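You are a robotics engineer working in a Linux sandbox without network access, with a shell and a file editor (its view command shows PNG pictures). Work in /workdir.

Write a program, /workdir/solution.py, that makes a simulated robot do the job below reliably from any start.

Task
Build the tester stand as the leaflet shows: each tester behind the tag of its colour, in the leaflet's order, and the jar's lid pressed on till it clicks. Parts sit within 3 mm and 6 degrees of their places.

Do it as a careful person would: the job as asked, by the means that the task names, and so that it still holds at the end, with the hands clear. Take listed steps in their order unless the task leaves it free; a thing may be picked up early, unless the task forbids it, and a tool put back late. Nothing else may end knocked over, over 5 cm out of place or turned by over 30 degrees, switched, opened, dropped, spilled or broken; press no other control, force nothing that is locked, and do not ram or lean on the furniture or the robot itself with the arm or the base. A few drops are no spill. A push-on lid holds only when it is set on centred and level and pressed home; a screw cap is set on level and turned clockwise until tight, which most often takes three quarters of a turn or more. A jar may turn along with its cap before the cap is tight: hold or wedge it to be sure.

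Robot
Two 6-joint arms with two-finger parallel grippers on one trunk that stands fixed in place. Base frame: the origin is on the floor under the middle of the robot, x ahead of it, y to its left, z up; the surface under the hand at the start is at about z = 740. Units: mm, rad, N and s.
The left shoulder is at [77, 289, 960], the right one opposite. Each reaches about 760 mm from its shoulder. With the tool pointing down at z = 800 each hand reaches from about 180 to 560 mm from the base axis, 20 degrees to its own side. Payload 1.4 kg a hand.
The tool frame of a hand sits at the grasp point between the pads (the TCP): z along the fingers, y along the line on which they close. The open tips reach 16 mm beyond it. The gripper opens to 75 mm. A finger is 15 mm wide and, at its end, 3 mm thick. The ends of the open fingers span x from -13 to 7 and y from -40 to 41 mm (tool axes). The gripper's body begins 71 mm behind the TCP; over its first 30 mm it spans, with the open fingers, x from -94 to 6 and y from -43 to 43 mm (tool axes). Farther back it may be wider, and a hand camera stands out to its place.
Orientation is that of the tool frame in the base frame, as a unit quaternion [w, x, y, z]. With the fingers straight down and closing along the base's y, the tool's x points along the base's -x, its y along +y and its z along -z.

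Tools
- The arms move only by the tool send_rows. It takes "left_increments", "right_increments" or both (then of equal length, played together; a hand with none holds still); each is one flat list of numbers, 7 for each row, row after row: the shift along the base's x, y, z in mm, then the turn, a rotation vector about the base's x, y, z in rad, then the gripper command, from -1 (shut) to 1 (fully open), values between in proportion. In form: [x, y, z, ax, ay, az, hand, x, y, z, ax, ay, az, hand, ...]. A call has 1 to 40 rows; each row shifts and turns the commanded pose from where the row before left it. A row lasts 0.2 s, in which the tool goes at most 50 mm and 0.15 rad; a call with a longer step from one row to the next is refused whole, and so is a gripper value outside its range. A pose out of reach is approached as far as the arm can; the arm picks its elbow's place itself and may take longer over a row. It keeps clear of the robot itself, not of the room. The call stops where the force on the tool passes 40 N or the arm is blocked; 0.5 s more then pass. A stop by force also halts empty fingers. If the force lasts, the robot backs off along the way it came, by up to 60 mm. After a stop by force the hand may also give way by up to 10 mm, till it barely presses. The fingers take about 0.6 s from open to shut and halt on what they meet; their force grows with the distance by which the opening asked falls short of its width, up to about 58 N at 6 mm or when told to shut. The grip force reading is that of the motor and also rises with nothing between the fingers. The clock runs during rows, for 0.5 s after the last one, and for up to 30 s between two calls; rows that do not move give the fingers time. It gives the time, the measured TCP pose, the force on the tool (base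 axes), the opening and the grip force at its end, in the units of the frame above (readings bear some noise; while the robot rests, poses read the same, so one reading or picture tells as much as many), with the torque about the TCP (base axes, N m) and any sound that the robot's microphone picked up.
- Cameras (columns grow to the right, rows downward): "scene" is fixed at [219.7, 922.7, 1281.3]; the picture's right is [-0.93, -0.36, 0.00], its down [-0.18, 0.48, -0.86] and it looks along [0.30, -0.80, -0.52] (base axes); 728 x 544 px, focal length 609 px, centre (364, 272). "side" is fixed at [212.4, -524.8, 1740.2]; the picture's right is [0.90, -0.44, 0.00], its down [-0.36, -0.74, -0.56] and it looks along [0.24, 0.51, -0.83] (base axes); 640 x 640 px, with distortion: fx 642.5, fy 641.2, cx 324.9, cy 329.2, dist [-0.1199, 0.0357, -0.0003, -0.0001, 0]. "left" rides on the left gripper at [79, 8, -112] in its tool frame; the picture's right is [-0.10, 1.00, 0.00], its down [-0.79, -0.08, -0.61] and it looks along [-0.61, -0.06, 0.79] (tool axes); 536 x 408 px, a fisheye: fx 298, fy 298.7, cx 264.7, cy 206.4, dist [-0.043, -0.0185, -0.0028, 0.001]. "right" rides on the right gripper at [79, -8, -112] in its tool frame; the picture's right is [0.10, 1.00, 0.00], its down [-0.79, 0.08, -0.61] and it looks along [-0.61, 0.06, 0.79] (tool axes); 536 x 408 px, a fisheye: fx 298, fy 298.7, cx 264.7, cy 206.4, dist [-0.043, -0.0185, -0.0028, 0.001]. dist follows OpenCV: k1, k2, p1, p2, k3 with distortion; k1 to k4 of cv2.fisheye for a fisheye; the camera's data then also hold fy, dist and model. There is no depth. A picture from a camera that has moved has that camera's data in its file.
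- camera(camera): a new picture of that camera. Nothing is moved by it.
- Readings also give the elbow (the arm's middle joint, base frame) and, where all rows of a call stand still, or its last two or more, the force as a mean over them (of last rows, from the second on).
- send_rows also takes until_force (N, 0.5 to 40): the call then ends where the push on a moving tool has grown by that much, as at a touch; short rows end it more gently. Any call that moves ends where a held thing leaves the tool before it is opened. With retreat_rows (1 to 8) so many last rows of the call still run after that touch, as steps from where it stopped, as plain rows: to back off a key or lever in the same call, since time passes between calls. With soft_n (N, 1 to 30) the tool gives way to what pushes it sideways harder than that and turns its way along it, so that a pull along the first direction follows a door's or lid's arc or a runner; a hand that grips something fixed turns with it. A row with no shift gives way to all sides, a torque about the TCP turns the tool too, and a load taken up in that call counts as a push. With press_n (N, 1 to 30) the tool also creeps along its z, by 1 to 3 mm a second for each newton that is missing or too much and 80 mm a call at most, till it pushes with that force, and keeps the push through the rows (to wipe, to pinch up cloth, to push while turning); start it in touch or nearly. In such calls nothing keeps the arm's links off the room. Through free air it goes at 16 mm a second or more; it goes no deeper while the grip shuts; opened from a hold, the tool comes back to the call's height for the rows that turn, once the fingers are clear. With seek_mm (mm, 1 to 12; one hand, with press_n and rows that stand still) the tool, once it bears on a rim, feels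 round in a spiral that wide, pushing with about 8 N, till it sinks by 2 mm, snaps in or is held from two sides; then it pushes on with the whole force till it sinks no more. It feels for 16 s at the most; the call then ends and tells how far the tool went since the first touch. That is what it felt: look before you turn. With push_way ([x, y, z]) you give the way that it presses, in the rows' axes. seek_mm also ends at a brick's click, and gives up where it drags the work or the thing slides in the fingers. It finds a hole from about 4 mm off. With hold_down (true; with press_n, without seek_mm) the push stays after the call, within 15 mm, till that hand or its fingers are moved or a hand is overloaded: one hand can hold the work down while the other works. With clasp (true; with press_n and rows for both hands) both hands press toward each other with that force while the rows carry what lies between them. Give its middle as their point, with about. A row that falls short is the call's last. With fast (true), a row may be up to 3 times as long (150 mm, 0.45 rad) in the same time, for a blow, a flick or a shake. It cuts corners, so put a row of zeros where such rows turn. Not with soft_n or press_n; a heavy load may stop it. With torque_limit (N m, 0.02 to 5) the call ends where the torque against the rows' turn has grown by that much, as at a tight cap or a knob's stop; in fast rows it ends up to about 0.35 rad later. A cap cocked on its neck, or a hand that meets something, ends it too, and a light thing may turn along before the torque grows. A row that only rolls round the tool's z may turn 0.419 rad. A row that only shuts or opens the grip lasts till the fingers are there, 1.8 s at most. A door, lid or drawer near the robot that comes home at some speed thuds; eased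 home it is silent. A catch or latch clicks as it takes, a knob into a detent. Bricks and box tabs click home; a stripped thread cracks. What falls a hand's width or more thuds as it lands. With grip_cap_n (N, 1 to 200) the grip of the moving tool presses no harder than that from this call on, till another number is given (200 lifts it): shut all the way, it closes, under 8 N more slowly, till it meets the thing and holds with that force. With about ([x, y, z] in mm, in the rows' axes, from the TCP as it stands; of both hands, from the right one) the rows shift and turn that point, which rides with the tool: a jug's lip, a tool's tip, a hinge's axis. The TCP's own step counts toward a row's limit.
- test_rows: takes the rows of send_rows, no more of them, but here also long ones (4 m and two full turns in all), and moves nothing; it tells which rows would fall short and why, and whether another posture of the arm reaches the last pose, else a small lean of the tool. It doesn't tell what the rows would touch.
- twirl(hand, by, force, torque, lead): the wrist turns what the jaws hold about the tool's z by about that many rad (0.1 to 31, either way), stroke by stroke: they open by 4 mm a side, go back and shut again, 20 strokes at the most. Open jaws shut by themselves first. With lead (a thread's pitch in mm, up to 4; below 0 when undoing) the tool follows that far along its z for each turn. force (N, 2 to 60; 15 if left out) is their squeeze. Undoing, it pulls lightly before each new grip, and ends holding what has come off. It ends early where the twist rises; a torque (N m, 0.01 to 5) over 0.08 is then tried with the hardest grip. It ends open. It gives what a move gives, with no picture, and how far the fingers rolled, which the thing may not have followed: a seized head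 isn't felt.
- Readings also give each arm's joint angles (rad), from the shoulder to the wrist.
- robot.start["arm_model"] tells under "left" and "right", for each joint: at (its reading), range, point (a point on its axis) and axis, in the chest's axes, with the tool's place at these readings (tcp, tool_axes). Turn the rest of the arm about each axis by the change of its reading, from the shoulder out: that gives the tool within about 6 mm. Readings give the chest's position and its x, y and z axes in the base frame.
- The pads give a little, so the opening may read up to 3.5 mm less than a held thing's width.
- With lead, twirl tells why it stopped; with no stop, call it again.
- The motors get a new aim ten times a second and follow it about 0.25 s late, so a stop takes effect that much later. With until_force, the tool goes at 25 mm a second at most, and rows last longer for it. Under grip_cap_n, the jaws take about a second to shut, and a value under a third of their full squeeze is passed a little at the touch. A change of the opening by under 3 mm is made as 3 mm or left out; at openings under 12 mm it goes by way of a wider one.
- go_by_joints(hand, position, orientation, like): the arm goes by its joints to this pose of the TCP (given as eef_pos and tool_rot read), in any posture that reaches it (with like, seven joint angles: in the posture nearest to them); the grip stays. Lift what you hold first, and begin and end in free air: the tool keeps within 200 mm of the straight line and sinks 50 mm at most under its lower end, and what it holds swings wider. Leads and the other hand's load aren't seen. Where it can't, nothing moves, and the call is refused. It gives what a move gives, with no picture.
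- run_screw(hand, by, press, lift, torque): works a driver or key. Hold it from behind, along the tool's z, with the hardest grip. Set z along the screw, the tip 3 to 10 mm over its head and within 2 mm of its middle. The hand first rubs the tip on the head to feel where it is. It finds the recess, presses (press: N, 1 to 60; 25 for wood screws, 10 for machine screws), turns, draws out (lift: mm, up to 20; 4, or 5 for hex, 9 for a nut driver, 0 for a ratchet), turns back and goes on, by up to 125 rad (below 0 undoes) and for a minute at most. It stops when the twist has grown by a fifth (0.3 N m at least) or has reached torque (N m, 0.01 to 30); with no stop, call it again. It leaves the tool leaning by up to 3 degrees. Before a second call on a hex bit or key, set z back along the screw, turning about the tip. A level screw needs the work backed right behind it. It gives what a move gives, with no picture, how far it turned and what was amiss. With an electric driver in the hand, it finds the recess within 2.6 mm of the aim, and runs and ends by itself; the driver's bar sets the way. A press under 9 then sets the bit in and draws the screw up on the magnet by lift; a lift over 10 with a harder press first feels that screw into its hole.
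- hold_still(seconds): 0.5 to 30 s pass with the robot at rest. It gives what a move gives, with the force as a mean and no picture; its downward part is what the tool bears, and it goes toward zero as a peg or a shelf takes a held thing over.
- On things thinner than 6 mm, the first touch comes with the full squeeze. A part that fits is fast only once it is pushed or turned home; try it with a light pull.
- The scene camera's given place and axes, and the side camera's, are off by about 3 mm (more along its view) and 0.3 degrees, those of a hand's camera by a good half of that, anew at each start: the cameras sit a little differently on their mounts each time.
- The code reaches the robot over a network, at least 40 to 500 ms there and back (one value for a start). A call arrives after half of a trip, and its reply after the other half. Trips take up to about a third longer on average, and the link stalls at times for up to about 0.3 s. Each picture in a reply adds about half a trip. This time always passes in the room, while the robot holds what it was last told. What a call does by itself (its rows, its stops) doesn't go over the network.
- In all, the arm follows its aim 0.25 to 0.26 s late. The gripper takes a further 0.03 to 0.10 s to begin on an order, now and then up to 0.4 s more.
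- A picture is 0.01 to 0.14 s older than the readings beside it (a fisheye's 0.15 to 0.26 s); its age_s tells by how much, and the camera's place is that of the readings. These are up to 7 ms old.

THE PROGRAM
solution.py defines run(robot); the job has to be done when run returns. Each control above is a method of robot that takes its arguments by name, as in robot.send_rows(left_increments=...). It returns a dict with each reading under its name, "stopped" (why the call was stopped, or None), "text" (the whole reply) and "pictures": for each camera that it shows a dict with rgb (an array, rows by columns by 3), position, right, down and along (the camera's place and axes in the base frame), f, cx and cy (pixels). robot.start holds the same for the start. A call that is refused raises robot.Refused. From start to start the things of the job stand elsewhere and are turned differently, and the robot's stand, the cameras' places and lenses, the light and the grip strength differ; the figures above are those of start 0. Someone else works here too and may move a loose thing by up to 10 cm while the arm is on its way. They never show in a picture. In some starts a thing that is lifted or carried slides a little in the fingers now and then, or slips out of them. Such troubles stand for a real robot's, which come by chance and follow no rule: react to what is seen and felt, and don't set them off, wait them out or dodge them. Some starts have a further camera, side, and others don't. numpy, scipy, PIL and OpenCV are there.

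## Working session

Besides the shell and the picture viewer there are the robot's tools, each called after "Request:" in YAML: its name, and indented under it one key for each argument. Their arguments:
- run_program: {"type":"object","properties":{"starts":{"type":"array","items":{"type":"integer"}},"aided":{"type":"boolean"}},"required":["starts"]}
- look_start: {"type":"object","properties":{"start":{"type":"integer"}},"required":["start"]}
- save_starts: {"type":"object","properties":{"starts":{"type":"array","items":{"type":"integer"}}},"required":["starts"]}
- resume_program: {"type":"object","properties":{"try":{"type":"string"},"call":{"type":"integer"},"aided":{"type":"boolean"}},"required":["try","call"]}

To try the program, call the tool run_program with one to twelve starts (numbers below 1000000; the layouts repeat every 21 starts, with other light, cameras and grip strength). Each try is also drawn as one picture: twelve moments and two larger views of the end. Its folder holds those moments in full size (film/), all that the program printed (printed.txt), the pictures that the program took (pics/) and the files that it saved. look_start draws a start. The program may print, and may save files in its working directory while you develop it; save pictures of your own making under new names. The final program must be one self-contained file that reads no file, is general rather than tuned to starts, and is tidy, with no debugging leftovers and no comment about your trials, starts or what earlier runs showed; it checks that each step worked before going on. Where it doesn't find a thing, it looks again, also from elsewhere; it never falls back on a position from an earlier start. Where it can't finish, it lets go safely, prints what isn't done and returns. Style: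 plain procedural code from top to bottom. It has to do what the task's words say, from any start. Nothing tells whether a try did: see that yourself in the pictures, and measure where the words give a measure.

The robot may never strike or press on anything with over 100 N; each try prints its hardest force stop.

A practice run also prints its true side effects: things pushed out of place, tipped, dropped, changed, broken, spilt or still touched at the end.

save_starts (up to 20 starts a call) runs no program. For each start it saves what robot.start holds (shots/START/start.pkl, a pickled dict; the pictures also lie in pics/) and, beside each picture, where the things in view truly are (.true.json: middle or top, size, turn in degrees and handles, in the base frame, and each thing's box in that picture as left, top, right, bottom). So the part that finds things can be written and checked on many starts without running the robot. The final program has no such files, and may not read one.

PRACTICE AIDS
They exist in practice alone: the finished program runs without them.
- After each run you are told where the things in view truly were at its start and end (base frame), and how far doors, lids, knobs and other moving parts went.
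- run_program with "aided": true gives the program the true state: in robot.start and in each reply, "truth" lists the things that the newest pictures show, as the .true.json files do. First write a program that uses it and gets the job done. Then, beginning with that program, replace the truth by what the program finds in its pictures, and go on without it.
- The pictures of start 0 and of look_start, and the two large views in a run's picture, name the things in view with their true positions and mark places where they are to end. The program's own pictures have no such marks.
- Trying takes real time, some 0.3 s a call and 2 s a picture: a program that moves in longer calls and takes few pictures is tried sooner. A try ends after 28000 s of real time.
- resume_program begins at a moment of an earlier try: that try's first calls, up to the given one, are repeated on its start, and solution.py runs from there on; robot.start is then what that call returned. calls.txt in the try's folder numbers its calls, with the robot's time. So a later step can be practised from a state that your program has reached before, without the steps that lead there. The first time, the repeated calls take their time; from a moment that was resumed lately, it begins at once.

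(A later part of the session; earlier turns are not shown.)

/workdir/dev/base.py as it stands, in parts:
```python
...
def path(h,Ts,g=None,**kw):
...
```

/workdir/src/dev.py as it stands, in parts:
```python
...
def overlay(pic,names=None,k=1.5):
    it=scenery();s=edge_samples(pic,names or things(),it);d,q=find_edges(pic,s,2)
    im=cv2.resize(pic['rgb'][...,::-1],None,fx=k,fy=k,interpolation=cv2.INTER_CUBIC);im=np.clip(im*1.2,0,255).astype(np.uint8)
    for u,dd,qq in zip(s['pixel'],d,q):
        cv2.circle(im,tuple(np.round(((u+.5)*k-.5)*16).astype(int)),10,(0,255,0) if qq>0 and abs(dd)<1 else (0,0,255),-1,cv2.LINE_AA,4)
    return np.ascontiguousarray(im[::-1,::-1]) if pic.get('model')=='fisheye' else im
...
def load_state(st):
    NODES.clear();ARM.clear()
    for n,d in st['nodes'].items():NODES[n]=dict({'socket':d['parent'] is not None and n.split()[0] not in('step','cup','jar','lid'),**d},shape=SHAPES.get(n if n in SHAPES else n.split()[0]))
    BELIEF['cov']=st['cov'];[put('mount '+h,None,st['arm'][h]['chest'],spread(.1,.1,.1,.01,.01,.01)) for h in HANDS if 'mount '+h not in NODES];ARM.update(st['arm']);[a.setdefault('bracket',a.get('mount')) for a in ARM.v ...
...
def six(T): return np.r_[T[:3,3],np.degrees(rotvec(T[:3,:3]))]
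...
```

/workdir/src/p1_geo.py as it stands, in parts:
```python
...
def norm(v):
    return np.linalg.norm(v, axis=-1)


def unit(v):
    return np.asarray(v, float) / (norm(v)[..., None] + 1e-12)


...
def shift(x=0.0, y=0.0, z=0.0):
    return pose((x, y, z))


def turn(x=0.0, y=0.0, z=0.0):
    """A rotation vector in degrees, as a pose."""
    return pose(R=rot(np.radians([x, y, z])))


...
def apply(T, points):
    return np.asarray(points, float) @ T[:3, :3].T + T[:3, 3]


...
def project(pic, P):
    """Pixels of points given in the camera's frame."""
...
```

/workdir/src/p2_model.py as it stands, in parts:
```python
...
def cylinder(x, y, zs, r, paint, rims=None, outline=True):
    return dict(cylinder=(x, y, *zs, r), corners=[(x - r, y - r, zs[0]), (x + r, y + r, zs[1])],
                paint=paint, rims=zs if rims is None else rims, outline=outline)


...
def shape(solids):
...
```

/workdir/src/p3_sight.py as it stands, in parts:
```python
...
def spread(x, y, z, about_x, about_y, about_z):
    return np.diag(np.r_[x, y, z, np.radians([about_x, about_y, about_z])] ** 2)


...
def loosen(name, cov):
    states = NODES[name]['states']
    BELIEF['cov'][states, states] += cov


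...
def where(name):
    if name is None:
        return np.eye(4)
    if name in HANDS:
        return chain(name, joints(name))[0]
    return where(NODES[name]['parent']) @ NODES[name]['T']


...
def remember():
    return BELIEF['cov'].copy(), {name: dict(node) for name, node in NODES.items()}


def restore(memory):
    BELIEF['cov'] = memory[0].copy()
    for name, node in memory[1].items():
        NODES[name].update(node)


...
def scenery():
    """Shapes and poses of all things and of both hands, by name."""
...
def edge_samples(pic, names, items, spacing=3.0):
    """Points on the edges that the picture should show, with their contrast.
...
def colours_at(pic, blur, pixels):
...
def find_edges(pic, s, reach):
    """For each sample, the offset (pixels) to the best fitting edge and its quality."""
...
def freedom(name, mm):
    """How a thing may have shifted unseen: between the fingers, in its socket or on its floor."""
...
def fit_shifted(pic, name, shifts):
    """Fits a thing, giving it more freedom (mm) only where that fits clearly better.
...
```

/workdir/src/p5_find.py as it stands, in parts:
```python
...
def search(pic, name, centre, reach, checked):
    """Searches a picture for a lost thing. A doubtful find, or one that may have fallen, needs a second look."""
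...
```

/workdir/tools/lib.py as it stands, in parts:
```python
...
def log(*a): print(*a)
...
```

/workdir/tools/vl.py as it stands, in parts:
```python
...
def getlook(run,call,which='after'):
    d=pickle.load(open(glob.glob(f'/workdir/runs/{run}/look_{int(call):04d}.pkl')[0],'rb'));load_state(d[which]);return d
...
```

View /workdir/viz/v.png

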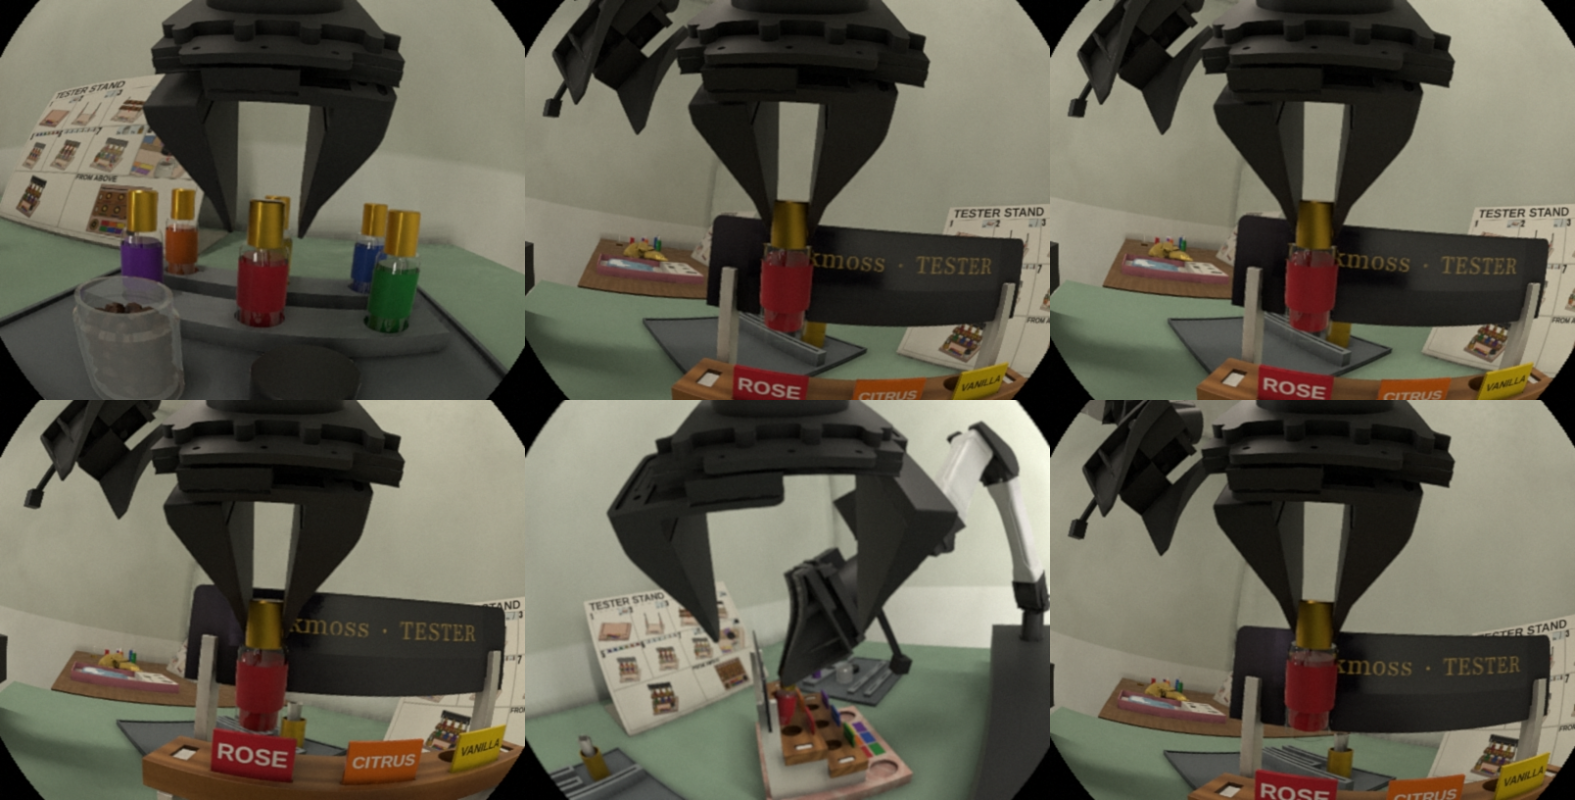

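```bash
cd /workdir && cat src/p3_sight.py; cat tools/lib.py | head -30
```

```text
# ------------------------------------------------------------------ filter
# Each node hangs on a parent (None is the room) and has six error states: a
# small shift and turn in its own frame, or, for a hand, its joints' errors.

BELIEF = {'cov': np.zeros((0, 0))}


def spread(x, y, z, about_x, about_y, about_z):
    return np.diag(np.r_[x, y, z, np.radians([about_x, about_y, about_z])] ** 2)


def on_surface(mm, degrees):
    return spread(mm, mm, 0.1, 0.03, 0.03, degrees)


def put(name, parent, T, cov, socket=False):
    """Sets a node anew, with no memory of what was known of it."""
    if name not in NODES:
        start = len(BELIEF['cov'])
        kind = name if name in SHAPES else name.split()[0]
        NODES[name] = dict(states=slice(start, start + 6), shape=SHAPES.get(kind), lost=False, seen=True)
        BELIEF['cov'] = np.pad(BELIEF['cov'], (0, 6))
    NODES[name].update(parent=parent, T=T, socket=socket)
    states = NODES[name]['states']
    BELIEF['cov'][states], BELIEF['cov'][:, states] = 0, 0
    loosen(name, cov)


def loosen(name, cov):
    states = NODES[name]['states']
    BELIEF['cov'][states, states] += cov


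def joints(hand):
    """The true joint angles, as far as they are known."""
    return ARM[hand]['read'] + NODES[hand]['T']


def where(name):
    if name is None:
        return np.eye(4)
    if name in HANDS:
        return chain(name, joints(name))[0]
    return where(NODES[name]['parent']) @ NODES[name]['T']


def lineage(name):
    return [] if name is None else [name] + lineage(NODES[name]['parent'])


def leverage(name):
    """The node's twist in the room for each error state."""
    A = np.zeros((6, len(BELIEF['cov'])))
    for link in lineage(name):
        if link in HANDS:
            A[:, NODES[link]['states']] = jacobian(link, joints(link), np.zeros(3))[1]
            link = 'mount ' + link
        A[:, NODES[link]['states']] = twist(where(link))
    return A


def hang(name, parent):
    """Gives a node a new parent and leaves it where it is."""
    W, F = where(name), np.eye(len(BELIEF['cov']))
    F[NODES[name]['states']] = np.linalg.solve(twist(W), leverage(name) - leverage(parent))
    BELIEF['cov'] = F @ BELIEF['cov'] @ F.T
    NODES[name].update(parent=parent, T=inv(where(parent)) @ W)


def correct(errors):
    for name, node in NODES.items():
        e = errors[node['states']]
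        node['T'] = node['T'] + e if name in HANDS else node['T'] @ pose(e[:3], rot(e[3:]))


def constrain(H, wanted, sigma):
    """A Kalman update: H times the errors is measured as wanted."""
    cov = BELIEF['cov']
    gain = np.linalg.solve(H @ cov @ H.T + np.diag(np.square(sigma)), H @ cov).T
    correct(gain @ wanted)
    cov = cov - gain @ H @ cov
    BELIEF['cov'] = (cov + cov.T) / 2


def drift(hand):
    """The joints' errors change as the arm moves."""
    arm = ARM[hand]
    moved, arm['looked'] = abs(arm['read'] - arm['looked']), arm['read']
    moved[1:4] += 0.3 * norm(moved[1:4])
    change = np.minimum(0.022 * moved, (0.007, 0.009, 0.015, 0.012, 0.01, 0.01))
    loosen(hand, np.diag(np.minimum(moved, 0.0025) ** 2 + change ** 2 + 1e-8))


def remember():
    return BELIEF['cov'].copy(), {name: dict(node) for name, node in NODES.items()}


def restore(memory):
    BELIEF['cov'] = memory[0].copy()
    for name, node in memory[1].items():
        NODES[name].update(node)


def things():
    return [name for name, node in NODES.items()
            if node['shape'] and not any(NODES[link]['lost'] for link in lineage(name))]


def scenery():
    """Shapes and poses of all things and of both hands, by name."""
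    items = {name: (NODES[name]['shape'], where(name)) for name in things()}
    for hand in HANDS:
        T, half = where(hand), ARM[hand]['opening'] / 2
        items[hand + ' +'] = SHAPES['finger +'], T @ shift(y=half)
        items[hand + ' -'] = SHAPES['finger -'], T @ shift(y=-half)
        items[hand + ' palm'] = SHAPES['palm'], T
    return items


# ------------------------------------------------------------------- sight

def log_colour(colour):
    return np.log(colour + 10.0)


def subset(samples, keep):
    return {key: value[keep] for key, value in samples.items()}


def in_picture(pic, pixels, border=4):
    size = np.array(pic['rgb'].shape[1::-1])
    ok = ((pixels > border) & (pixels < size - 1 - border)).all(-1)
    return ok & (norm(pixels - size / 2) < 275) if pic.get('model') == 'fisheye' else ok


def edge_samples(pic, names, items, spacing=3.0):
    """Points on the edges that the picture should show, with their contrast.

    Along a faint outline the light decides which side is the brighter one.
    """
    C, keys, rows = where(pic['node']), list(items), []
    eye, to_camera, models = C[:3, 3], inv(C), list(items.values())
    for name in names:
        form, W = items[name]
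        local, r = form['points'].copy(), form['outline']
        toward = (apply(inv(W), eye) - local) * [1, 1, 0]
        lean = np.minimum(abs(r) / (norm(toward) + 1e-9), 1)
        local += ((abs(r) * lean)[:, None] * unit(toward)
                  + (r * np.sqrt(1 - lean ** 2))[:, None] * np.cross(UP, unit(toward)))
        P = apply(W, local)
        Pc = apply(to_camera, P)
        pixel = project(pic, Pc)
        along = project(pic, Pc + form['tangents'] @ (to_camera @ W)[:3, :3].T) - pixel
        ok = in_picture(pic, pixel) | ('wide' in pic)
        ok &= (Pc[:, 2] > 0.45 * norm(Pc)) & (norm(along) * norm(Pc) > 0.24 * pic['f'])
        ok &= np.diff(np.floor(np.cumsum(2 * norm(along)) / spacing), prepend=-1) > 0
        k = keys.index(name)
        rows.append((np.full(ok.sum(), k), 1000 * k + form['edge'][ok], P[ok], pixel[ok],
                     unit(along[ok])[:, ::-1] * [-1, 1]))
    s = dict(zip(('item', 'edge', 'point', 'pixel', 'normal'), map(np.concatenate, zip(*rows))))
    s['range'] = norm(s['point'] - eye)
    s = subset(s, cast(models, eye, unit(s['point'] - eye))[0] > s['range'] - 0.6)
    beside = s['pixel'][:, None] + np.array([-2.5, -0.4, 0.4, 2.5])[:, None] * s['normal'][:, None]
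    depth, colour, item = cast(models, eye, sight_line(pic, beside.reshape(-1, 2)) @ C[:3, :3].T)
    depth, colour, item = depth.reshape(-1, 4), log_colour(colour).reshape(-1, 4, 3), item.reshape(-1, 4)
    step, own = colour[:, 2] - colour[:, 1], item == s['item'][:, None]
    outline = (abs(depth[:, 1] - depth[:, 2]) > 5) | (item[:, 1] != item[:, 2])
    s['faint'] = outline & (norm(step) < 0.6)
    s['contrast'] = np.where(s['faint'], 0.6, norm(step))
    s['hue'], s['level'] = unit(step), np.exp(colour[:, 1:3].mean(1))
    clean = norm(colour[:, 3] - colour[:, 0] - step) < 0.35 * s['contrast']
    s['shading'] = (np.ptp(step, axis=1) < 0.15) & own[:, 1:3].all(1) & (s['contrast'] < 1.3) & ~s['faint']
    s['sure'] = (np.where(clean, 1, 0.25) * np.where(s['shading'], 0.25, 1) * np.where(s['faint'], 0.6, 1)
                 * np.clip(s['contrast'] / 0.6, 0, 1))
    s['name'] = np.array(keys)[s['item']]
    covered = ((depth < s['range'][:, None] - 6) & ~own).any(1)
    return subset(s, (s['contrast'] > 0.22) & ~covered)


def colours_at(pic, blur, pixels):
    if blur not in pic:
        pic[blur] = cv2.GaussianBlur(pic['rgb'].astype(np.float32), (0, 0), blur)
    flat = pixels.reshape(-1, 2).astype(np.float32)
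    grid = np.pad(flat, ((0, 256 - len(flat) % 256), (0, 0))).reshape(-1, 256, 2)
    values = cv2.remap(pic[blur], grid, None, cv2.INTER_LINEAR, borderMode=cv2.BORDER_REPLICATE)
    return values.reshape(-1, 3)[:len(flat)].reshape(*pixels.shape[:-1], 3)


def find_edges(pic, s, reach):
    """For each sample, the offset (pixels) to the best fitting edge and its quality."""
    offsets = np.arange(-reach - 1.5, reach + 1.51, 0.5)
    across = s['pixel'][:, None] + offsets[:, None] * s['normal'][:, None]
    along = (s['normal'][:, ::-1] * [1, -1])[:, None]
    profile = sum(colours_at(pic, 0.7, across + a * along) for a in (-1.2, 0, 1.2)) / 3
    rise = (profile[:, 4:] - profile[:, :-4]) / s['level'][:, None]
    change, offsets = log_colour(profile[:, 4:]) - log_colour(profile[:, :-4]), offsets[2:-2]
    faint = s['faint'][:, None]
    slope, match = (np.where(faint, norm(v), np.einsum('nsc,nc->ns', v, s['hue'])) for v in (rise, change))
    quality = np.clip(match / (0.3 * s['contrast'][:, None]), 0, 1.3)
    shadow = (~s['faint'] * (0.6 - abs(s['hue'].mean(1))))[:, None, None] * change.mean(2, keepdims=True)
    quality *= (match > 0.5 * norm(change - shadow)) & (match > 0.05 + 0.05 * faint)
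    peak = (slope[:, 1:-1] >= slope[:, :-2]) & (slope[:, 1:-1] > slope[:, 2:])
    score = quality[:, 1:-1] * peak * np.exp(-0.5 * (offsets[1:-1] / reach) ** 2)
    row, best = np.arange(len(score)), score.argmax(1) + 1
    a, b, c = slope[row, best - 1], slope[row, best], slope[row, best + 1]
    offset = offsets[best] + 0.25 * (a - c) / np.minimum(a - 2 * b + c, -1e-9)
    found = score.max(1) > 0.1
    return np.where(found, offset, 0), np.where(found, np.minimum(quality[row, best], 1), 0)


def edge_scores(pic, s, pixels, blur):
    """How well the samples fit (up to 1) when moved to each set of pixels."""
    change = (log_colour(colours_at(pic, blur, pixels + s['normal'] * blur))
              - log_colour(colours_at(pic, blur, pixels - s['normal'] * blur)))
    size, alike = norm(change), np.einsum('znc,nc->zn', change, s['hue'])
    match = np.where(s['faint'], np.minimum(size - 0.05, 0.17), 1.5 * alike - 0.5 * size)
    return np.clip(match / (0.35 * s['contrast']), -0.3, 1) @ s['sure'] / s['sure'].sum()


def pixel_leverage(pic, s, root):
    """How the samples' pixels move with z, where the errors are root times z."""
    C, own = where(pic['node']), leverage(pic['node'])
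    Pc = apply(inv(C), s['point'])
    J = np.stack([project(pic, Pc + 0.1 * C[k, :3]) - s['pixel'] for k in range(3)], -1) * 10
    J = np.concatenate([J, np.cross(s['point'][:, None], J)], -1)
    B = np.zeros((len(J), 2, root.shape[1]))
    for name in np.unique(s['name']):
        node, mine = name if name in NODES else name.split()[0], s['name'] == name
        B[mine] = J[mine] @ ((leverage(node) - own) @ root)
    return B


def sweep(pic, s, root):
    """A coarse random search over the errors that move the edges most."""
    s = subset(s, RNG.permutation(len(s['item']))[:250])
    B = pixel_leverage(pic, s, root)
    _, size, ways = np.linalg.svd(B.reshape(-1, B.shape[2]) / np.sqrt(len(B)), full_matrices=False)
    ways, size = ways[size > 0.7], size[size > 0.7]
    if not len(size):
        return np.zeros(B.shape[2])
    B, best, width, blur = B @ ways.T, np.zeros((1, len(size))), 1.3 * size, 4.0
    while width.max() > 0.4:
        blur = min(blur, max(1.0, 2 ** np.round(np.log2(width.max() / 3))))
        tries = best[RNG.integers(len(best), size=400)] + RNG.normal(size=(400, len(size))) * width / size
        tries = np.vstack([best, tries])
        score = edge_scores(pic, s, s['pixel'] + np.einsum('nak,zk->zna', B, tries), blur)
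        best = tries[np.argsort(0.006 * (tries ** 2).sum(1) - score)[:10]]
        width = np.minimum(width, 0.55 * width.max())
    return best[0] @ ways


def fit(pic, names, enough=0.5):
    """Fits the named things to a picture and returns the share of edges that agree.

    The filter is left as it was unless that share is enough.
    """
    memory, size = remember(), len(BELIEF['cov'])
    root, z = np.linalg.cholesky(BELIEF['cov'] + 1e-11 * np.eye(size)), np.zeros(size)
    for reach in (0, 3, 2, 1.5):
        s = edge_samples(pic, names, scenery(), 2.0 if len(names) == 1 else 3.0)
        if s['sure'].sum() < 10:
            restore(memory)
            return UNSEEN
        if not reach:
            move = sweep(pic, s, root)
        else:
            offset, quality = find_edges(pic, s, reach)
            H = np.einsum('na,nak->nk', s['normal'], pixel_leverage(pic, s, root))
            _, edge, count = np.unique(s['edge'], return_inverse=True, return_counts=True)
            item = np.unique(s['item'], return_inverse=True)[1]
            trust = np.array([TRUST.get(name.split()[-1], 1.0) for name in s['name']])
            shared = 0.15 ** 2 + (0.15 * pic['f'] / s['range']) ** 2
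            base = quality * trust * s['sure'] / (0.4 ** 2 + count[edge] * shared)
            telling = s['sure'] * np.where((s['faint'] | s['shading']) & (quality == 0), 0.4, 1)
            leeway = np.maximum(1.2, np.where(s['name'] == 'cup', 2, 1) * pic['f'] / s['range'])
            move = np.zeros(size)
            for again in range(4):
                error = offset - H @ move
                good = (quality > 0) & (abs(error) < leeway)
                weight = base / (1 + (error / (0.3 * reach)) ** 2)
                if again or reach < 3:
                    agreeing = np.bincount(item, good * telling) / np.bincount(item, telling)
                    weight *= np.clip(5 * agreeing - 1.5, 0.01, 1)[item]
                normal = np.eye(size) + H.T * weight @ H
                move = np.linalg.solve(normal, H.T * weight @ offset - z)
        z += move
        correct(root @ move)
    share = np.average(good, weights=telling)
    if share < enough:
        restore(memory)
    else:
        cov = root @ np.linalg.solve(normal, root.T)
        BELIEF['cov'] = (cov + cov.T) / 2
    return share


UNSEEN, SHIFTS = -1.0, (0, 2, 6)
TRUST = {'+': 0.1, '-': 0.1, 'tray': 0.3, 'jar': 0.4}


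def snap(camera):
    """A new picture; one from a hand that is still creeping is taken again."""
    for _ in range(4):
        pic = dict(ROBOT['link'].camera(camera=camera)['pictures'][camera], node='camera ' + camera)
        if camera not in HANDS:
            break
        arm = ARM[camera]
        before, arm['pose'] = arm['pose'], camera_pose(pic) @ inv(arm['bracket'])
        arm['read'] = solve(camera, mount_error(camera) @ arm['pose'], arm['read'], arm['stops'])[0]
        if apart(before, arm['pose'])[0] < 1.2:
            break
    for hand in HANDS:
        drift(hand)
    return pic


def family(name):
    return [member for member in things() if name in lineage(member)]


def middle_of(name):
    form = NODES[name]['shape']
    return (form['low'] + form['high']) / 2


def in_own_frame(name, W, cov):
    """Turns a spread in the room's axes, about a thing's middle, into one in its own frame."""
    A = twist(pose(middle_of(name), W[:3, :3].T))
    return A @ cov @ A.T


def freedom(name, mm):
    """How a thing may have shifted unseen: between the fingers, in its socket or on its floor."""
    if NODES[name]['parent'] in HANDS:
        A = twist(inv(NODES[name]['T']))
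        return A @ spread(mm, mm / 3, mm, mm / 2, 2 * mm, mm / 2) @ A.T
    if NODES[name]['socket']:
        return spread(mm / 3, mm / 3, mm / 3, mm, mm, mm / 3)
    return in_own_frame(name, where(name), on_surface(mm, mm))


def fit_shifted(pic, name, shifts):
    """Fits a thing, giving it more freedom (mm) only where that fits clearly better.

    One that is held and still fits badly may have swung round between the fingers.
    """
    memory, best = remember(), (2 * UNSEEN, None)
    swings = (15, -15, 30, -30, 45, -45) * (NODES[name]['parent'] in HANDS and shifts == SHIFTS)
    for mm, swing in [(mm, 0) for mm in shifts] + [(4, swing) for swing in swings]:
        if mm and not UNSEEN < best[0] < (0.6 if swing else 0.82):
            break
        restore(memory)
        NODES[name]['T'] = turn(y=swing) @ NODES[name]['T']
        loosen(name, freedom(name, mm))
        share = fit(pic, family(name))
        if not mm or share > max(best[0] + 0.13, 0.68):
            best = share, remember()
    restore(best[1])
    return best[0]


def look(camera, wanted=None, shifts=(0,)):
    """Takes a picture and fits the known things to it, largest group first, then the wanted one."""
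    pic, items, shares = snap(camera), scenery(), {}
    for name in things():
        loosen(name, spread(0.03, 0.03, 0.003, 0.001, 0.001, 0.02))
    groups = {root: [name for name in family(root) if name != wanted] for root in things()
              if NODES[root]['parent'] is None and root != wanted}
    sizes = {root: edge_samples(pic, names, items)['sure'].sum() for root, names in groups.items()}
    roots = [root for root in sorted(sizes, key=sizes.get, reverse=True) if sizes[root] > 15]
    for enough in (0.6, 0.5):
        shares = {root: fit(pic, groups[root], enough) for root in roots}
        if not shares or max(shares.values()) > enough or camera not in HANDS:
            break
        loosen(camera, np.eye(6) * 0.012 ** 2)
    pic['astray'] = [root for root in roots if UNSEEN < shares[root] < 0.4 and sizes[root] > 50]
    pic['share'] = shares
    if wanted:
        shares[wanted] = fit_shifted(pic, wanted, shifts)
    return pic
import sys,glob,os
sys.path[:0]=['/workdir/tools']
_src=''.join(open(f).read() for f in sorted(glob.glob('/workdir/src/p[0-9]*.py')))+open('/workdir/src/dev.py').read()
exec(compile(_src,'all','exec'))
from mont import mont
def log(*a): print(*a)
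def truth(s):
    T={}
    for f in glob.glob(f'/workdir/shots/{s}/pics/*.true.json'):
        for t in json.load(open(f))['things']: T[(t['name'],tuple(t['centre']))]=t
    return [t for k,t in sorted(T.items())]
class Fake:
    def __init__(s,n): s.start=pickle.load(open(f'/workdir/shots/{n}/start.pkl','rb'))
    def camera(s,camera): return dict(pictures={camera:s.start['pictures'][camera]})
def begin(n,tr=True):
    NODES.clear();ARM.clear();BELIEF['cov']=np.zeros((0,0));connect(Fake(n))
    if tr:from_truth(truth(n))
def draw(eye,at,f=500,size=(420,340),balls=None):
    eye,at=np.array(eye,float),np.array(at,float);z=unit(at-eye);x=unit(np.cross(z,UP));C=pose(eye,np.c_[x,np.cross(z,x),z])
    pic=dict(f=f,cx=size[0]/2,cy=size[1]/2);uv=np.stack(np.meshgrid(np.arange(size[0]),np.arange(size[1])),-1).reshape(-1,2)
    im=cast(list(scenery().values()),eye,sight_line(pic,uv)@C[:3,:3].T)[1].reshape(size[1],size[0],3)[...,::-1].astype(np.uint8).copy()
    for b in ([] if balls is None else balls):
        P=apply(inv(C),b[:3]);cv2.circle(im,tuple(project(pic,P).astype(int)),int(b[3]*f/norm(P)),(0,0,255))
    return im
def worst(balls,skip=()):
    o=[(gap(balls,[(NODES[n]['shape'],where(n))]),n) for n in things() if n not in skip and lineage(n)[-1] not in HANDS]+[(gap(balls,[f]),'furn%d'%k) for k,f in enumerate(FURNITURE)]
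    return [(round(float(a),1),n) for a,n in sorted(o)[:3]]
def pose_arm(h,T,op=None):
    ARM[h]['read']=solve(h,T)[0]-NODES[h]['T']
    if op is not None:ARM[h]['opening']=op
```

```bash
cd /workdir && cat > tools/t49.py <<'E'
exec(open('/workdir/tools/lib.py').read())
d=pickle.load(open('/workdir/runs/038_start51/look_0401.pkl','rb'));load_state(d['before']);name='tester red'
def rawpic(run,n):
    f=glob.glob('/workdir/runs/%s/pics/%03d_*.json'%(run,n))[0];p=json.load(open(f));p['rgb']=cv2.imread(f[:-4]+'png')[...,::-1].copy();p['node']='camera '+f.split('_')[-1][:-5];return p
T0=NODES[name]['T'];print('start',six(inv(T0)));ims=[]
for n in [n for n in NODES if NODES[n]['shape'] and n!=name]:NODES[n]['lost']=True
mem=remember()
for run,n in (('038_start51',439),('037_start51',443),('037_start51',447),('037_start51',456),('037_start51',461),('037_start51',470)):
    try:pic=rawpic(run,n)
    except IndexError:continue
    restore(mem);loosen(name,spread(.5,.5,.5,.5,.5,.5));loosen(name,freedom(name,2))
    sh=[round(fit(pic,[name]),2) for _ in range(3)];E=inv(T0)@NODES[name]['T']
    print(run,n,sh,six(E),'sd',np.sqrt(np.diag(BELIEF['cov'])[NODES[name]['states']])*[1,1,1,57,57,57])
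    im=overlay(pic,[name],4);c=np.array(im.shape[:2])//2;ims.append(im[c[0]-40:c[0]+580,c[1]-140:c[1]+140])
cv2.imwrite('/workdir/viz/v.png',np.hstack(ims))
E
python tools/t49.py
```

```text
start [   0.19   -3.14   69.81 -107.5   101.16   39.32]
037_start51 443 [np.float64(0.81), np.float64(0.74), np.float64(0.75)] [-0.68  0.97 -1.35 -0.58  1.2  -0.29] sd [0.51 2.07 0.6  1.85 0.5  1.59]
037_start51 447 [np.float64(0.7), np.float64(0.61), np.float64(0.63)] [ 0.2  -4.63 -0.73 -4.15  0.61 -0.19] sd [0.44 2.02 0.56 1.75 0.42 1.59]
037_start51 456 [np.float64(0.86), np.float64(0.86), np.float64(0.86)] [-0.46  1.79 -1.44  1.67  0.37 -0.04] sd [0.6  2.44 0.66 2.02 0.56 1.59]
037_start51 461 [np.float64(0.84), np.float64(0.86), np.float64(0.91)] [-0.52  1.87  0.91  0.16  0.39 -0.08] sd [0.52 1.95 0.6  1.44 0.67 1.59]
037_start51 470 [np.float64(0.84), np.float64(0.86), np.float64(0.86)] [-0.34 -0.46 -1.02 -0.33  0.65 -0.14] sd [0.64 2.47 0.63 1.86 0.6  1.59]
```

View /workdir/viz/v.png

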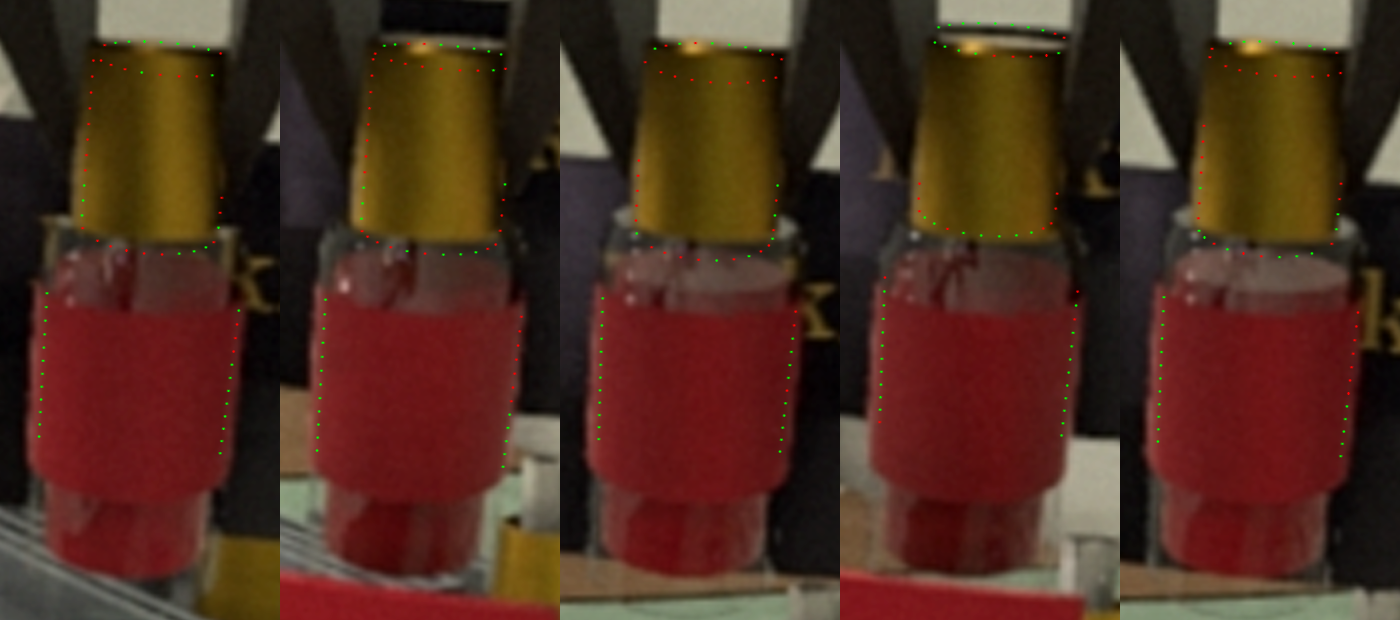

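```bash
cd /workdir && cat tools/vl.py | head -30; grep -h "look right.*tester" runs/036_start27/log.txt | cut -c1-120 | head -14; ls -d runs/*/ | wc -l; du -sh runs; df -h . | tail -1
```

```text
# vl.py RUN call[:name[:zoom]] ...  -> viz/v.png ; raw crop beside overlay crop
exec(open('/workdir/tools/lib.py').read())
def getlook(run,call,which='after'):
    d=pickle.load(open(glob.glob(f'/workdir/runs/{run}/look_{int(call):04d}.pkl')[0],'rb'));load_state(d[which]);return d
def crop(pic,name,size=int(os.environ.get("S",420)),zoom=None,names=None):
    C=where(pic['node']);f=NODES[name]['shape'];px=project(pic,apply(inv(C)@where(name),f['skin']));c=(px.min(0)+px.max(0))/2
    w=zoom or max(50,(px.max(0)-px.min(0)).max()*1.5);k=size/w;o=c-w/2
    M=np.array([[k,0,-k*o[0]],[0,k,-k*o[1]]]);raw=cv2.warpAffine(pic['rgb'][...,::-1],M,(size,size),flags=cv2.INTER_CUBIC)
    raw=(255*(raw/255.)**.8).astype(np.uint8);im=raw.copy()
    s=edge_samples(pic,names or things(),scenery(),2);d,q=find_edges(pic,s,2)
    for u,dd,qq in zip(s['pixel'],d,q):cv2.circle(im,tuple(np.round((u-o)*k*16).astype(int)),16,(0,255,0) if qq>0 and abs(dd)<1 else (0,0,255),-1,cv2.LINE_AA,4)
    if pic.get('model')=='fisheye':raw,im=raw[::-1,::-1],im[::-1,::-1]
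    return np.ascontiguousarray(np.vstack([raw,im]))
if __name__=='__main__':
    ims=[]
    for a in sys.argv[2:]:
        a=a.split(':');d=getlook(sys.argv[1],a[0]);name=(a[1] if len(a)>1 and a[1] else d['wanted'][0]).replace('_',' ')
        im=crop(dict(d['pic']),name,zoom=float(a[2]) if len(a)>2 else None);cv2.putText(im,a[0],(4,16),0,.55,(255,255,255));ims.append(im)
    cv2.imwrite('/workdir/viz/v.png',np.hstack(ims))
[422 1002s] look right {'right tray': 0.88, 'tester red': 0.95} 0.4s
[425 1006s] look right {'right tray': 0.84, 'tester red': 0.91} 0.4s
[430 1009s] look right {'right tray': 0.86, 'tester red': 0.94} 0.4s
[438 1024s] look right {'plinth': 0.93, 'left tray': 0.95, 'tester red': 0.91} 0.7s
[441 1029s] look right {'plinth': 0.95, 'left tray': 0.93, 'tester red': 0.91} 0.7s
[452 1047s] look right {'plinth': 0.86, 'left tray': 0.89, 'tester red': 0.94} 0.7s
[454 1057s] look right {'right tray': 0.81, 'tester orange': 0.97} 0.3s
[457 1060s] look right {'right tray': 0.92, 'tester orange': 0.86} 0.3s
[461 1063s] look right {'right tray': 0.8, 'tester orange': 0.96} 0.4s
[467 1077s] look right {'plinth': 0.94, 'left tray': 0.89, 'tester orange': 0.88} 0.6s
[469 1081s] look right {'plinth': 0.93, 'left tray': 0.88, 'tester orange': 0.85} 0.7s
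[479 1101s] look right {'plinth': 0.9, 'left tray': 0.89, 'tester orange': 0.86} 0.7s
[481 1112s] look right {'right tray': 0.93, 'tester yellow': 0.99} 0.3s
[485 1115s] look right {'right tray': 0.95, 'tester yellow': 0.99} 0.3s
102
16G	runs
/dev/vda        252G   18G   64G  22% /
```

```bash
cd /workdir && cat > tools/t50.py <<'E'
exec(open('/workdir/tools/vl.py').read().split("if __name__")[0])
import re
ims=[]
for run,col,k in [a.split(':') for a in sys.argv[1:]]:
    L=[int(re.match(r'\[(\d+)',l)[1]) for l in open(f'/workdir/runs/{run}/log.txt') if re.search("look right.*'tester %s'"%col,l)]
    d=getlook(run,L[int(k)]);pic=dict(d['pic']);name='tester '+col;W=where(name);C=where(pic['node'])
    e=apply(inv(W),C[:3,3]);t=unit(e*[1,1,0]);n=np.cross(UP,t);print(run,col,'range',norm(e).round(),'elev',np.degrees(np.arctan2(e[2]-36,norm(e[:2]))).round())
    k=7;im=cv2.warpAffine(pic['rgb'][...,::-1],np.eye(3)[:2],pic['rgb'].shape[1::-1])
    u,z=np.meshgrid(np.arange(-17,17,1/k),np.arange(82,-14,-1/k));P=apply(inv(C)@W,u[...,None]*n+z[...,None]*UP)
    o=colours_at(pic,0.3,project(pic,P))[...,::-1];o=(255*(o/255)**.75).astype(np.uint8).copy()
    def dot(p,c):
        r=p-e;f=-(e@t)/(r@t);q=e+f*r;cv2.circle(o,(int((q@n+17)*k),int((82-q[2])*k)),1,c,-1)
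    for r,zz in eval(os.environ.get('R','[(8.6,72),(8.6,50),(12.4,41.5),(12.4,17),(12,0)]')):
        for a in np.radians(range(-90,91,15)):dot(r*(np.cos(a)*t+np.sin(a)*n)+zz*UP,(255,255,0))
    ims.append(o)
cv2.imwrite('/workdir/viz/v.png',np.hstack(ims))
E
python tools/t50.py 036_start27:red:2 036_start27:red:3 036_start28:yellow:2 036_start28:yellow:4 036_start29:blue:2 036_start29:green:4 036_start30:orange:4
```

```text
036_start27 red range 158.0 elev 18.0
036_start27 red range 153.0 elev 15.0
036_start28 yellow range 165.0 elev 17.0
036_start28 yellow range 158.0 elev 14.0
036_start29 blue range 183.0 elev 37.0
036_start29 green range 184.0 elev 36.0
036_start30 orange range 170.0 elev 26.0
```

View /workdir/viz/v.png

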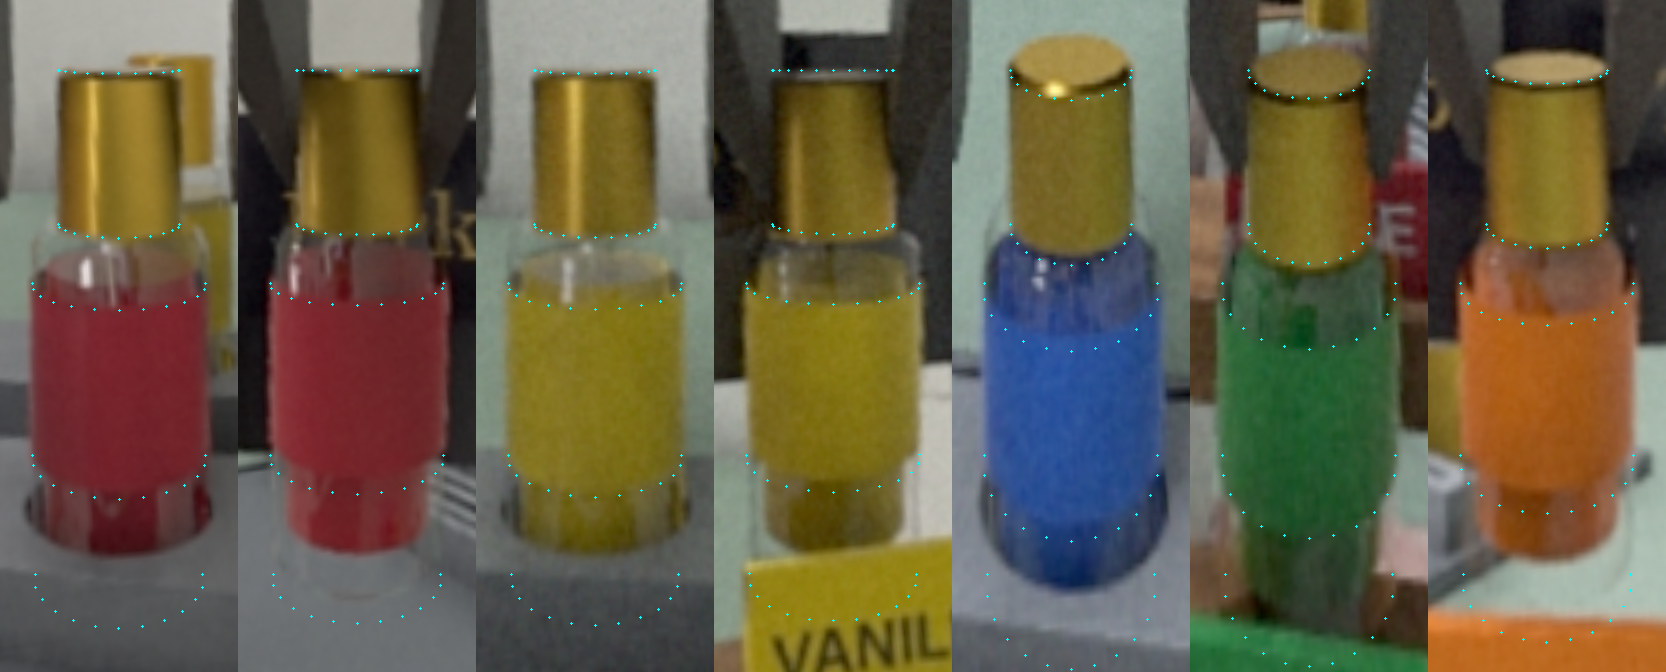

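```bash
cd /workdir && python - <<'E'
import json,glob
for t in json.load(open(glob.glob('/workdir/shots/0/pics/*scene.true.json')[0]))['things']:
    if 'red tester' in t['name']:print(t)
E
cat > tools/t51.py <<'E'
exec(open('/workdir/tools/vl.py').read().split("if __name__")[0])
import re
G=dict(lr=12.4,l0=18,l1=42,c0=50,c1=72,cr=8.6,qr=10.2,q0=8.5);G.update(eval('dict(%s)'%(sys.argv[2] if len(sys.argv)>2 else '')))
def model(c):
    PAINT['liquid '+c]=tuple(0.5*np.array(PAINT[c])+0.4*np.array(PAINT['glass']))
    return shape([cylinder(0,0,(0,0.3),12,'glass',[],False),cylinder(0,0,(G['q0'],G['l0']),G['qr'],c,[G['q0']]),cylinder(0,0,(G['l0'],G['l1']),G['lr'],c,[G['l1']]),cylinder(0,0,(G['l1'],47),12,'glass',[],False),cylinder(0,0,(G['c0'],G['c1']),G['cr'],'gold')])
N=['q0','qr','qr','l1','lr','lr','c0','c1','cr','cr']
if __name__=='__main__':
  for c in COLOURS:SHAPES['tester '+c]=model(c)
  res={};sh=[]
  for run in sorted(glob.glob('/workdir/runs/036_*'))[:8]:
    for l in open(run+'/log.txt'):
        m=re.match(r"\[(\d+).*look right.*'(tester \w+)'",l)
        if not m:continue
        d=getlook(os.path.basename(run),m[1]);name=m[2];pic=dict(d['pic']);par=NODES[name]['parent']
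        if sys.argv[1]=='rail':
            if par!='right tray':continue
            put(name,par,shift(*STOCK[par][name][:2],8),spread(.3,.3,.3,.01,.01,.01),True)
        elif par!='right':continue
        else:loosen(name,freedom(name,1.5))
        sh.append(fit(pic,[name]));s=edge_samples(pic,[name],scenery(),1.5);o,q=find_edges(pic,s,3)
        W=where(name);C=where(pic['node']);loc=apply(inv(W),s['point'])
        for e in np.unique(s['edge']):
            k=s['edge']==e;n=N[e%1000];way=unit(loc[k]*[1,1,0]) if n[1]=='r' else np.tile(UP,(k.sum(),1))
            g=((project(pic,apply(inv(C)@W,loc[k]+way))-s['pixel'][k])*s['normal'][k]).sum(1);ok=(q[k]>0)&(abs(g)>.8)
            if n[1]!='r':ok&=(loc[k]*apply(inv(W),C[:3,3])*[1,1,0]).sum(1)>0
            res.setdefault(n,[]).append((np.median((o[k]/g)[ok]) if ok.sum()>2 else np.nan,(q[k]>0).mean(),k.sum()))
  print('share',np.percentile(sh,[5,25,50]),len(sh))
  for n,v in res.items():v=np.array(v);print(n,G[n],'offset',np.nanpercentile(v[:,0],[25,50,75]),'found',v[:,1].mean().round(2),'n',len(v),v[:,2].mean().round())
E
python tools/t51.py rail; python tools/t51.py hand
```

```text
{'name': 'red tester', 'centre': [583.0, -270.0, 784.0], 'size': [25.0, 25.0, 72.0], 'yaw': -95.0, 'tilt': 0, 'foot_top_z': [748.0, 820.0], 'box': [396, 156, 408, 187]}
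share [0.81 0.86 0.9 ] 150
qr 10.2 offset [-0.27 -0.14 -0.01] found 0.86 n 170 1.0
l1 42 offset [-0.54 -0.01  0.59] found 0.53 n 150 20.0
lr 12.4 offset [-0.36 -0.16  0.02] found 0.99 n 293 12.0
c0 50 offset [-0.42  0.06  0.38] found 0.99 n 150 12.0
c1 72 offset [-0.6   0.12  0.52] found 0.95 n 150 24.0
cr 8.6 offset [-0.    0.08  0.17] found 1.0 n 300 11.0
share [0.75 0.83 0.86] 100
q0 8.5 offset [-0.26 -0.11 -0.01] found 0.91 n 99 13.0
qr 10.2 offset [-0.38 -0.13 -0.06] found 0.99 n 196 2.0
l1 42 offset [-0.19  0.19  1.21] found 0.64 n 100 20.0
lr 12.4 offset [-0.    0.13  0.31] found 1.0 n 200 12.0
c0 50 offset [-0.37  0.    0.29] found 0.97 n 100 12.0
c1 72 offset [-0.14  0.06  0.33] found 0.95 n 100 18.0
cr 8.6 offset [-0.29 -0.11  0.02] found 0.97 n 197 5.0
```

```bash
cd /workdir && cat > tools/t52.py <<'E'
exec(open('/workdir/tools/vl.py').read().split("if __name__")[0])
import re
def model(c,v):
    if v=='old':return shape([cylinder(0,0,(0,47),12,'glass',[],False),cylinder(0,0,(17,41.5),12.4,c,[]),cylinder(0,0,(50,72),8.6,'gold')])
    PAINT['liquid '+c]=tuple(0.55*np.array(PAINT[c])+0.25*np.array(PAINT['glass']))
    return shape([cylinder(0,0,(0,0.3),12,'glass',[],False),cylinder(0,0,(8.5,18),10.1,'liquid '+c if 'q' in v else c,[8.5]),cylinder(0,0,(18,42),12.4,c,[42]*('t' in v)+[18]*('b' in v)),cylinder(0,0,(42,47),12,'glass',[],False),cylinder(0,0,(50,72),8.6,'gold')])
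cases=[]
for run in sorted(glob.glob('/workdir/runs/036_*')):
    seen=set()
    for l in open(run+'/log.txt'):
        m=re.match(r"\[(\d+).*look right.*'(tester \w+)'",l)
        if not m:continue
        d=getlook(os.path.basename(run),m[1],'before');name=m[2]
        if NODES[name]['parent']=='right':
            if name not in seen:T0=NODES[name]['T'];seen.add(name)
            cases.append((os.path.basename(run),m[1],name,T0))
cases=cases[::int(os.environ.get('N',2))]
for v in sys.argv[1:]:
    for c in COLOURS:SHAPES['tester '+c]=model(c,v)
    out={}
    for run,call,name,T0 in cases:
        d=getlook(run,call);pic=dict(d['pic']);mem=remember()
        for sw in (0,8,-8):
            restore(mem);put(name,'right',turn(y=sw)@T0,spread(.5,.5,.5,.5,.5,.5));loosen(name,freedom(name,.7))
            sh=fit_shifted(pic,name,SHIFTS);E=NODES[name]['T']@inv(T0);foot=inv(T0)[:3,:3]@(NODES[name]['T'][:3,3]-T0[:3,3])
            out.setdefault(sw,[]).append((sh,six(E)[4],norm(foot[:2])))
    for sw,o in out.items():o=np.array(o);print(v,sw,'share',np.percentile(o[:,0],[5,50]),'tilt',np.percentile(o[:,1],[5,25,50,75,95]),'foot',np.percentile(o[:,2],[50,75,90]))
E
time python tools/t52.py old x t qtb qb
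```

```text
old 0 share [0.83 0.92] tilt [-0.02  0.28  0.52  0.76  4.35] foot [0.94 1.44 5.44]
old 8 share [0.78 0.9 ] tilt [2.85 7.24 7.58 7.95 8.28] foot [ 8.87  9.84 10.14]
old -8 share [0.72 0.9 ] tilt [-7.65 -3.93 -2.02 -0.69  4.86] foot [2.73 7.74 9.02]
x 0 share [0.76 0.86] tilt [-0.04  0.66  1.16  1.43  2.93] foot [1.92 2.49 2.88]
x 8 share [0.8  0.91] tilt [4.18 5.58 6.56 6.91 7.69] foot [7.45 7.97 8.64]
x -8 share [0.72 0.89] tilt [-6.86 -0.86  0.17  0.84  2.7 ] foot [2.96 3.66 5.19]
t 0 share [0.74 0.85] tilt [-0.31  0.53  1.09  1.56  3.81] foot [1.91 2.84 4.49]
t 8 share [0.77 0.87] tilt [3.08 5.58 6.53 6.88 7.46] foot [7.34 7.96 8.44]
t -8 share [0.74 0.85] tilt [-4.49 -0.53  0.43  1.09  2.66] foot [3.21 3.92 4.67]
qtb 0 share [0.73 0.81] tilt [-0.27  0.49  0.9   1.31  3.34] foot [1.37 2.3  3.2 ]
qtb 8 share [0.71 0.81] tilt [2.56 5.39 6.42 6.84 7.68] foot [7.19 7.79 8.55]
qtb -8 share [0.7  0.81] tilt [-6.45 -0.81  0.35  1.18  4.15] foot [3.01 4.3  6.12]
qb 0 share [0.71 0.82] tilt [-0.2   0.62  0.92  1.27  2.68] foot [1.52 2.01 2.92]
qb 8 share [0.71 0.83] tilt [2.78 5.37 6.41 6.8  7.64] foot [7.14 7.81 8.52]
qb -8 share [0.72 0.82] tilt [-6.3  -0.86  0.17  0.99  4.12] foot [2.46 3.73 5.61]
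real	3m10.628s
user	6m12.352s
sys	0m1.847s
```

```bash
cd /workdir && cat > tools/t53.py <<'E'
exec(open('/workdir/tools/t52.py').read().split("cases=[]")[0])
cases=[];K=os.environ.get('K','tester')
for run in sorted(glob.glob('/workdir/runs/036_*')):
    last=None
    for l in open(run+'/log.txt'):
        if 'PICK' in l:last=None
        m=re.match(r"\[(\d+).*look (\w+).*'(%s ?\w*)'"%K,l)
        if not m:continue
        d=getlook(os.path.basename(run),m[1],'before');name=m[3]
        if NODES[name]['parent'] in HANDS:
            if last is None:last=NODES[name]['T']
            if m[2]!=NODES[name]['parent']:cases.append((os.path.basename(run),m[1],name,last))
cases=cases[::int(os.environ.get('N',1))];print(len(cases))
for v in sys.argv[1:]:
    for c in COLOURS:SHAPES['tester '+c]=model(c,v)
    out={}
    for run,call,name,T0 in cases:
        d=getlook(run,call);pic=dict(d['pic']);mem=remember();T1=NODES[name]['T']
        for sw in (0,7,-7):
            restore(mem);put(name,NODES[name]['parent'],turn(y=sw)@T0,spread(.5,.5,.5,.5,.5,.5));loosen(name,freedom(name,.5))
            sh=fit_shifted(pic,name,SHIFTS);E=NODES[name]['T']@inv(T0);foot=inv(T0)[:3,:3]@(NODES[name]['T'][:3,3]-T0[:3,3])
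            out.setdefault(sw,[]).append((sh,six(E)[4],norm(foot[:2])))
    for sw,o in out.items():o=np.array(o);print(v,sw,'share',np.percentile(o[:,0],[5,25,50]),'tilt',np.percentile(o[:,1],[5,25,50,75,95]),'foot',np.percentile(o[:,2],[50,75,90]))
E
export OMP_NUM_THREADS=1 OPENBLAS_NUM_THREADS=1; python tools/t53.py old x > /tmp/a.txt & python tools/t53.py t qb >/tmp/b.txt; wait; cat /tmp/a.txt /tmp/b.txt
```

```text
75
old 0 share [0.02 0.79 0.89] tilt [-2.5  -0.33 -0.01  0.21  0.83] foot [0.4  0.71 1.73]
old 7 share [0.04 0.76 0.85] tilt [-2.   -0.05  3.1   5.38  7.  ] foot [3.97 5.46 7.79]
old -7 share [-1.    0.79  0.88] tilt [-7.   -4.87 -1.35 -0.51  1.45] foot [1.49 4.72 6.72]
x 0 share [0.58 0.76 0.82] tilt [-1.11 -0.34 -0.08  0.13  0.76] foot [0.42 0.7  1.52]
x 7 share [0.44 0.75 0.82] tilt [-1.51  0.27  3.52  4.41  7.  ] foot [3.3  4.32 5.06]
x -7 share [0.47 0.75 0.83] tilt [-6.25 -3.86 -2.6  -0.65  1.71] foot [2.43 3.63 5.32]
75
t 0 share [0.6  0.74 0.81] tilt [-0.85 -0.3  -0.03  0.23  0.81] foot [0.44 0.69 1.45]
t 7 share [0.45 0.73 0.79] tilt [-1.42  0.01  4.    4.47  7.  ] foot [3.69 4.46 5.17]
t -7 share [0.44 0.72 0.78] tilt [-7.   -4.23 -3.62 -1.01  0.77] foot [3.19 3.86 5.69]
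qb 0 share [0.59 0.76 0.81] tilt [-0.95 -0.4  -0.08  0.15  0.75] foot [0.4  0.67 1.3 ]
qb 7 share [0.39 0.73 0.79] tilt [-1.95  0.31  3.94  4.44  7.  ] foot [3.69 4.43 7.21]
qb -7 share [0.46 0.73 0.77] tilt [-7.   -4.15 -3.52 -1.    1.07] foot [3.03 3.79 5.  ]
```

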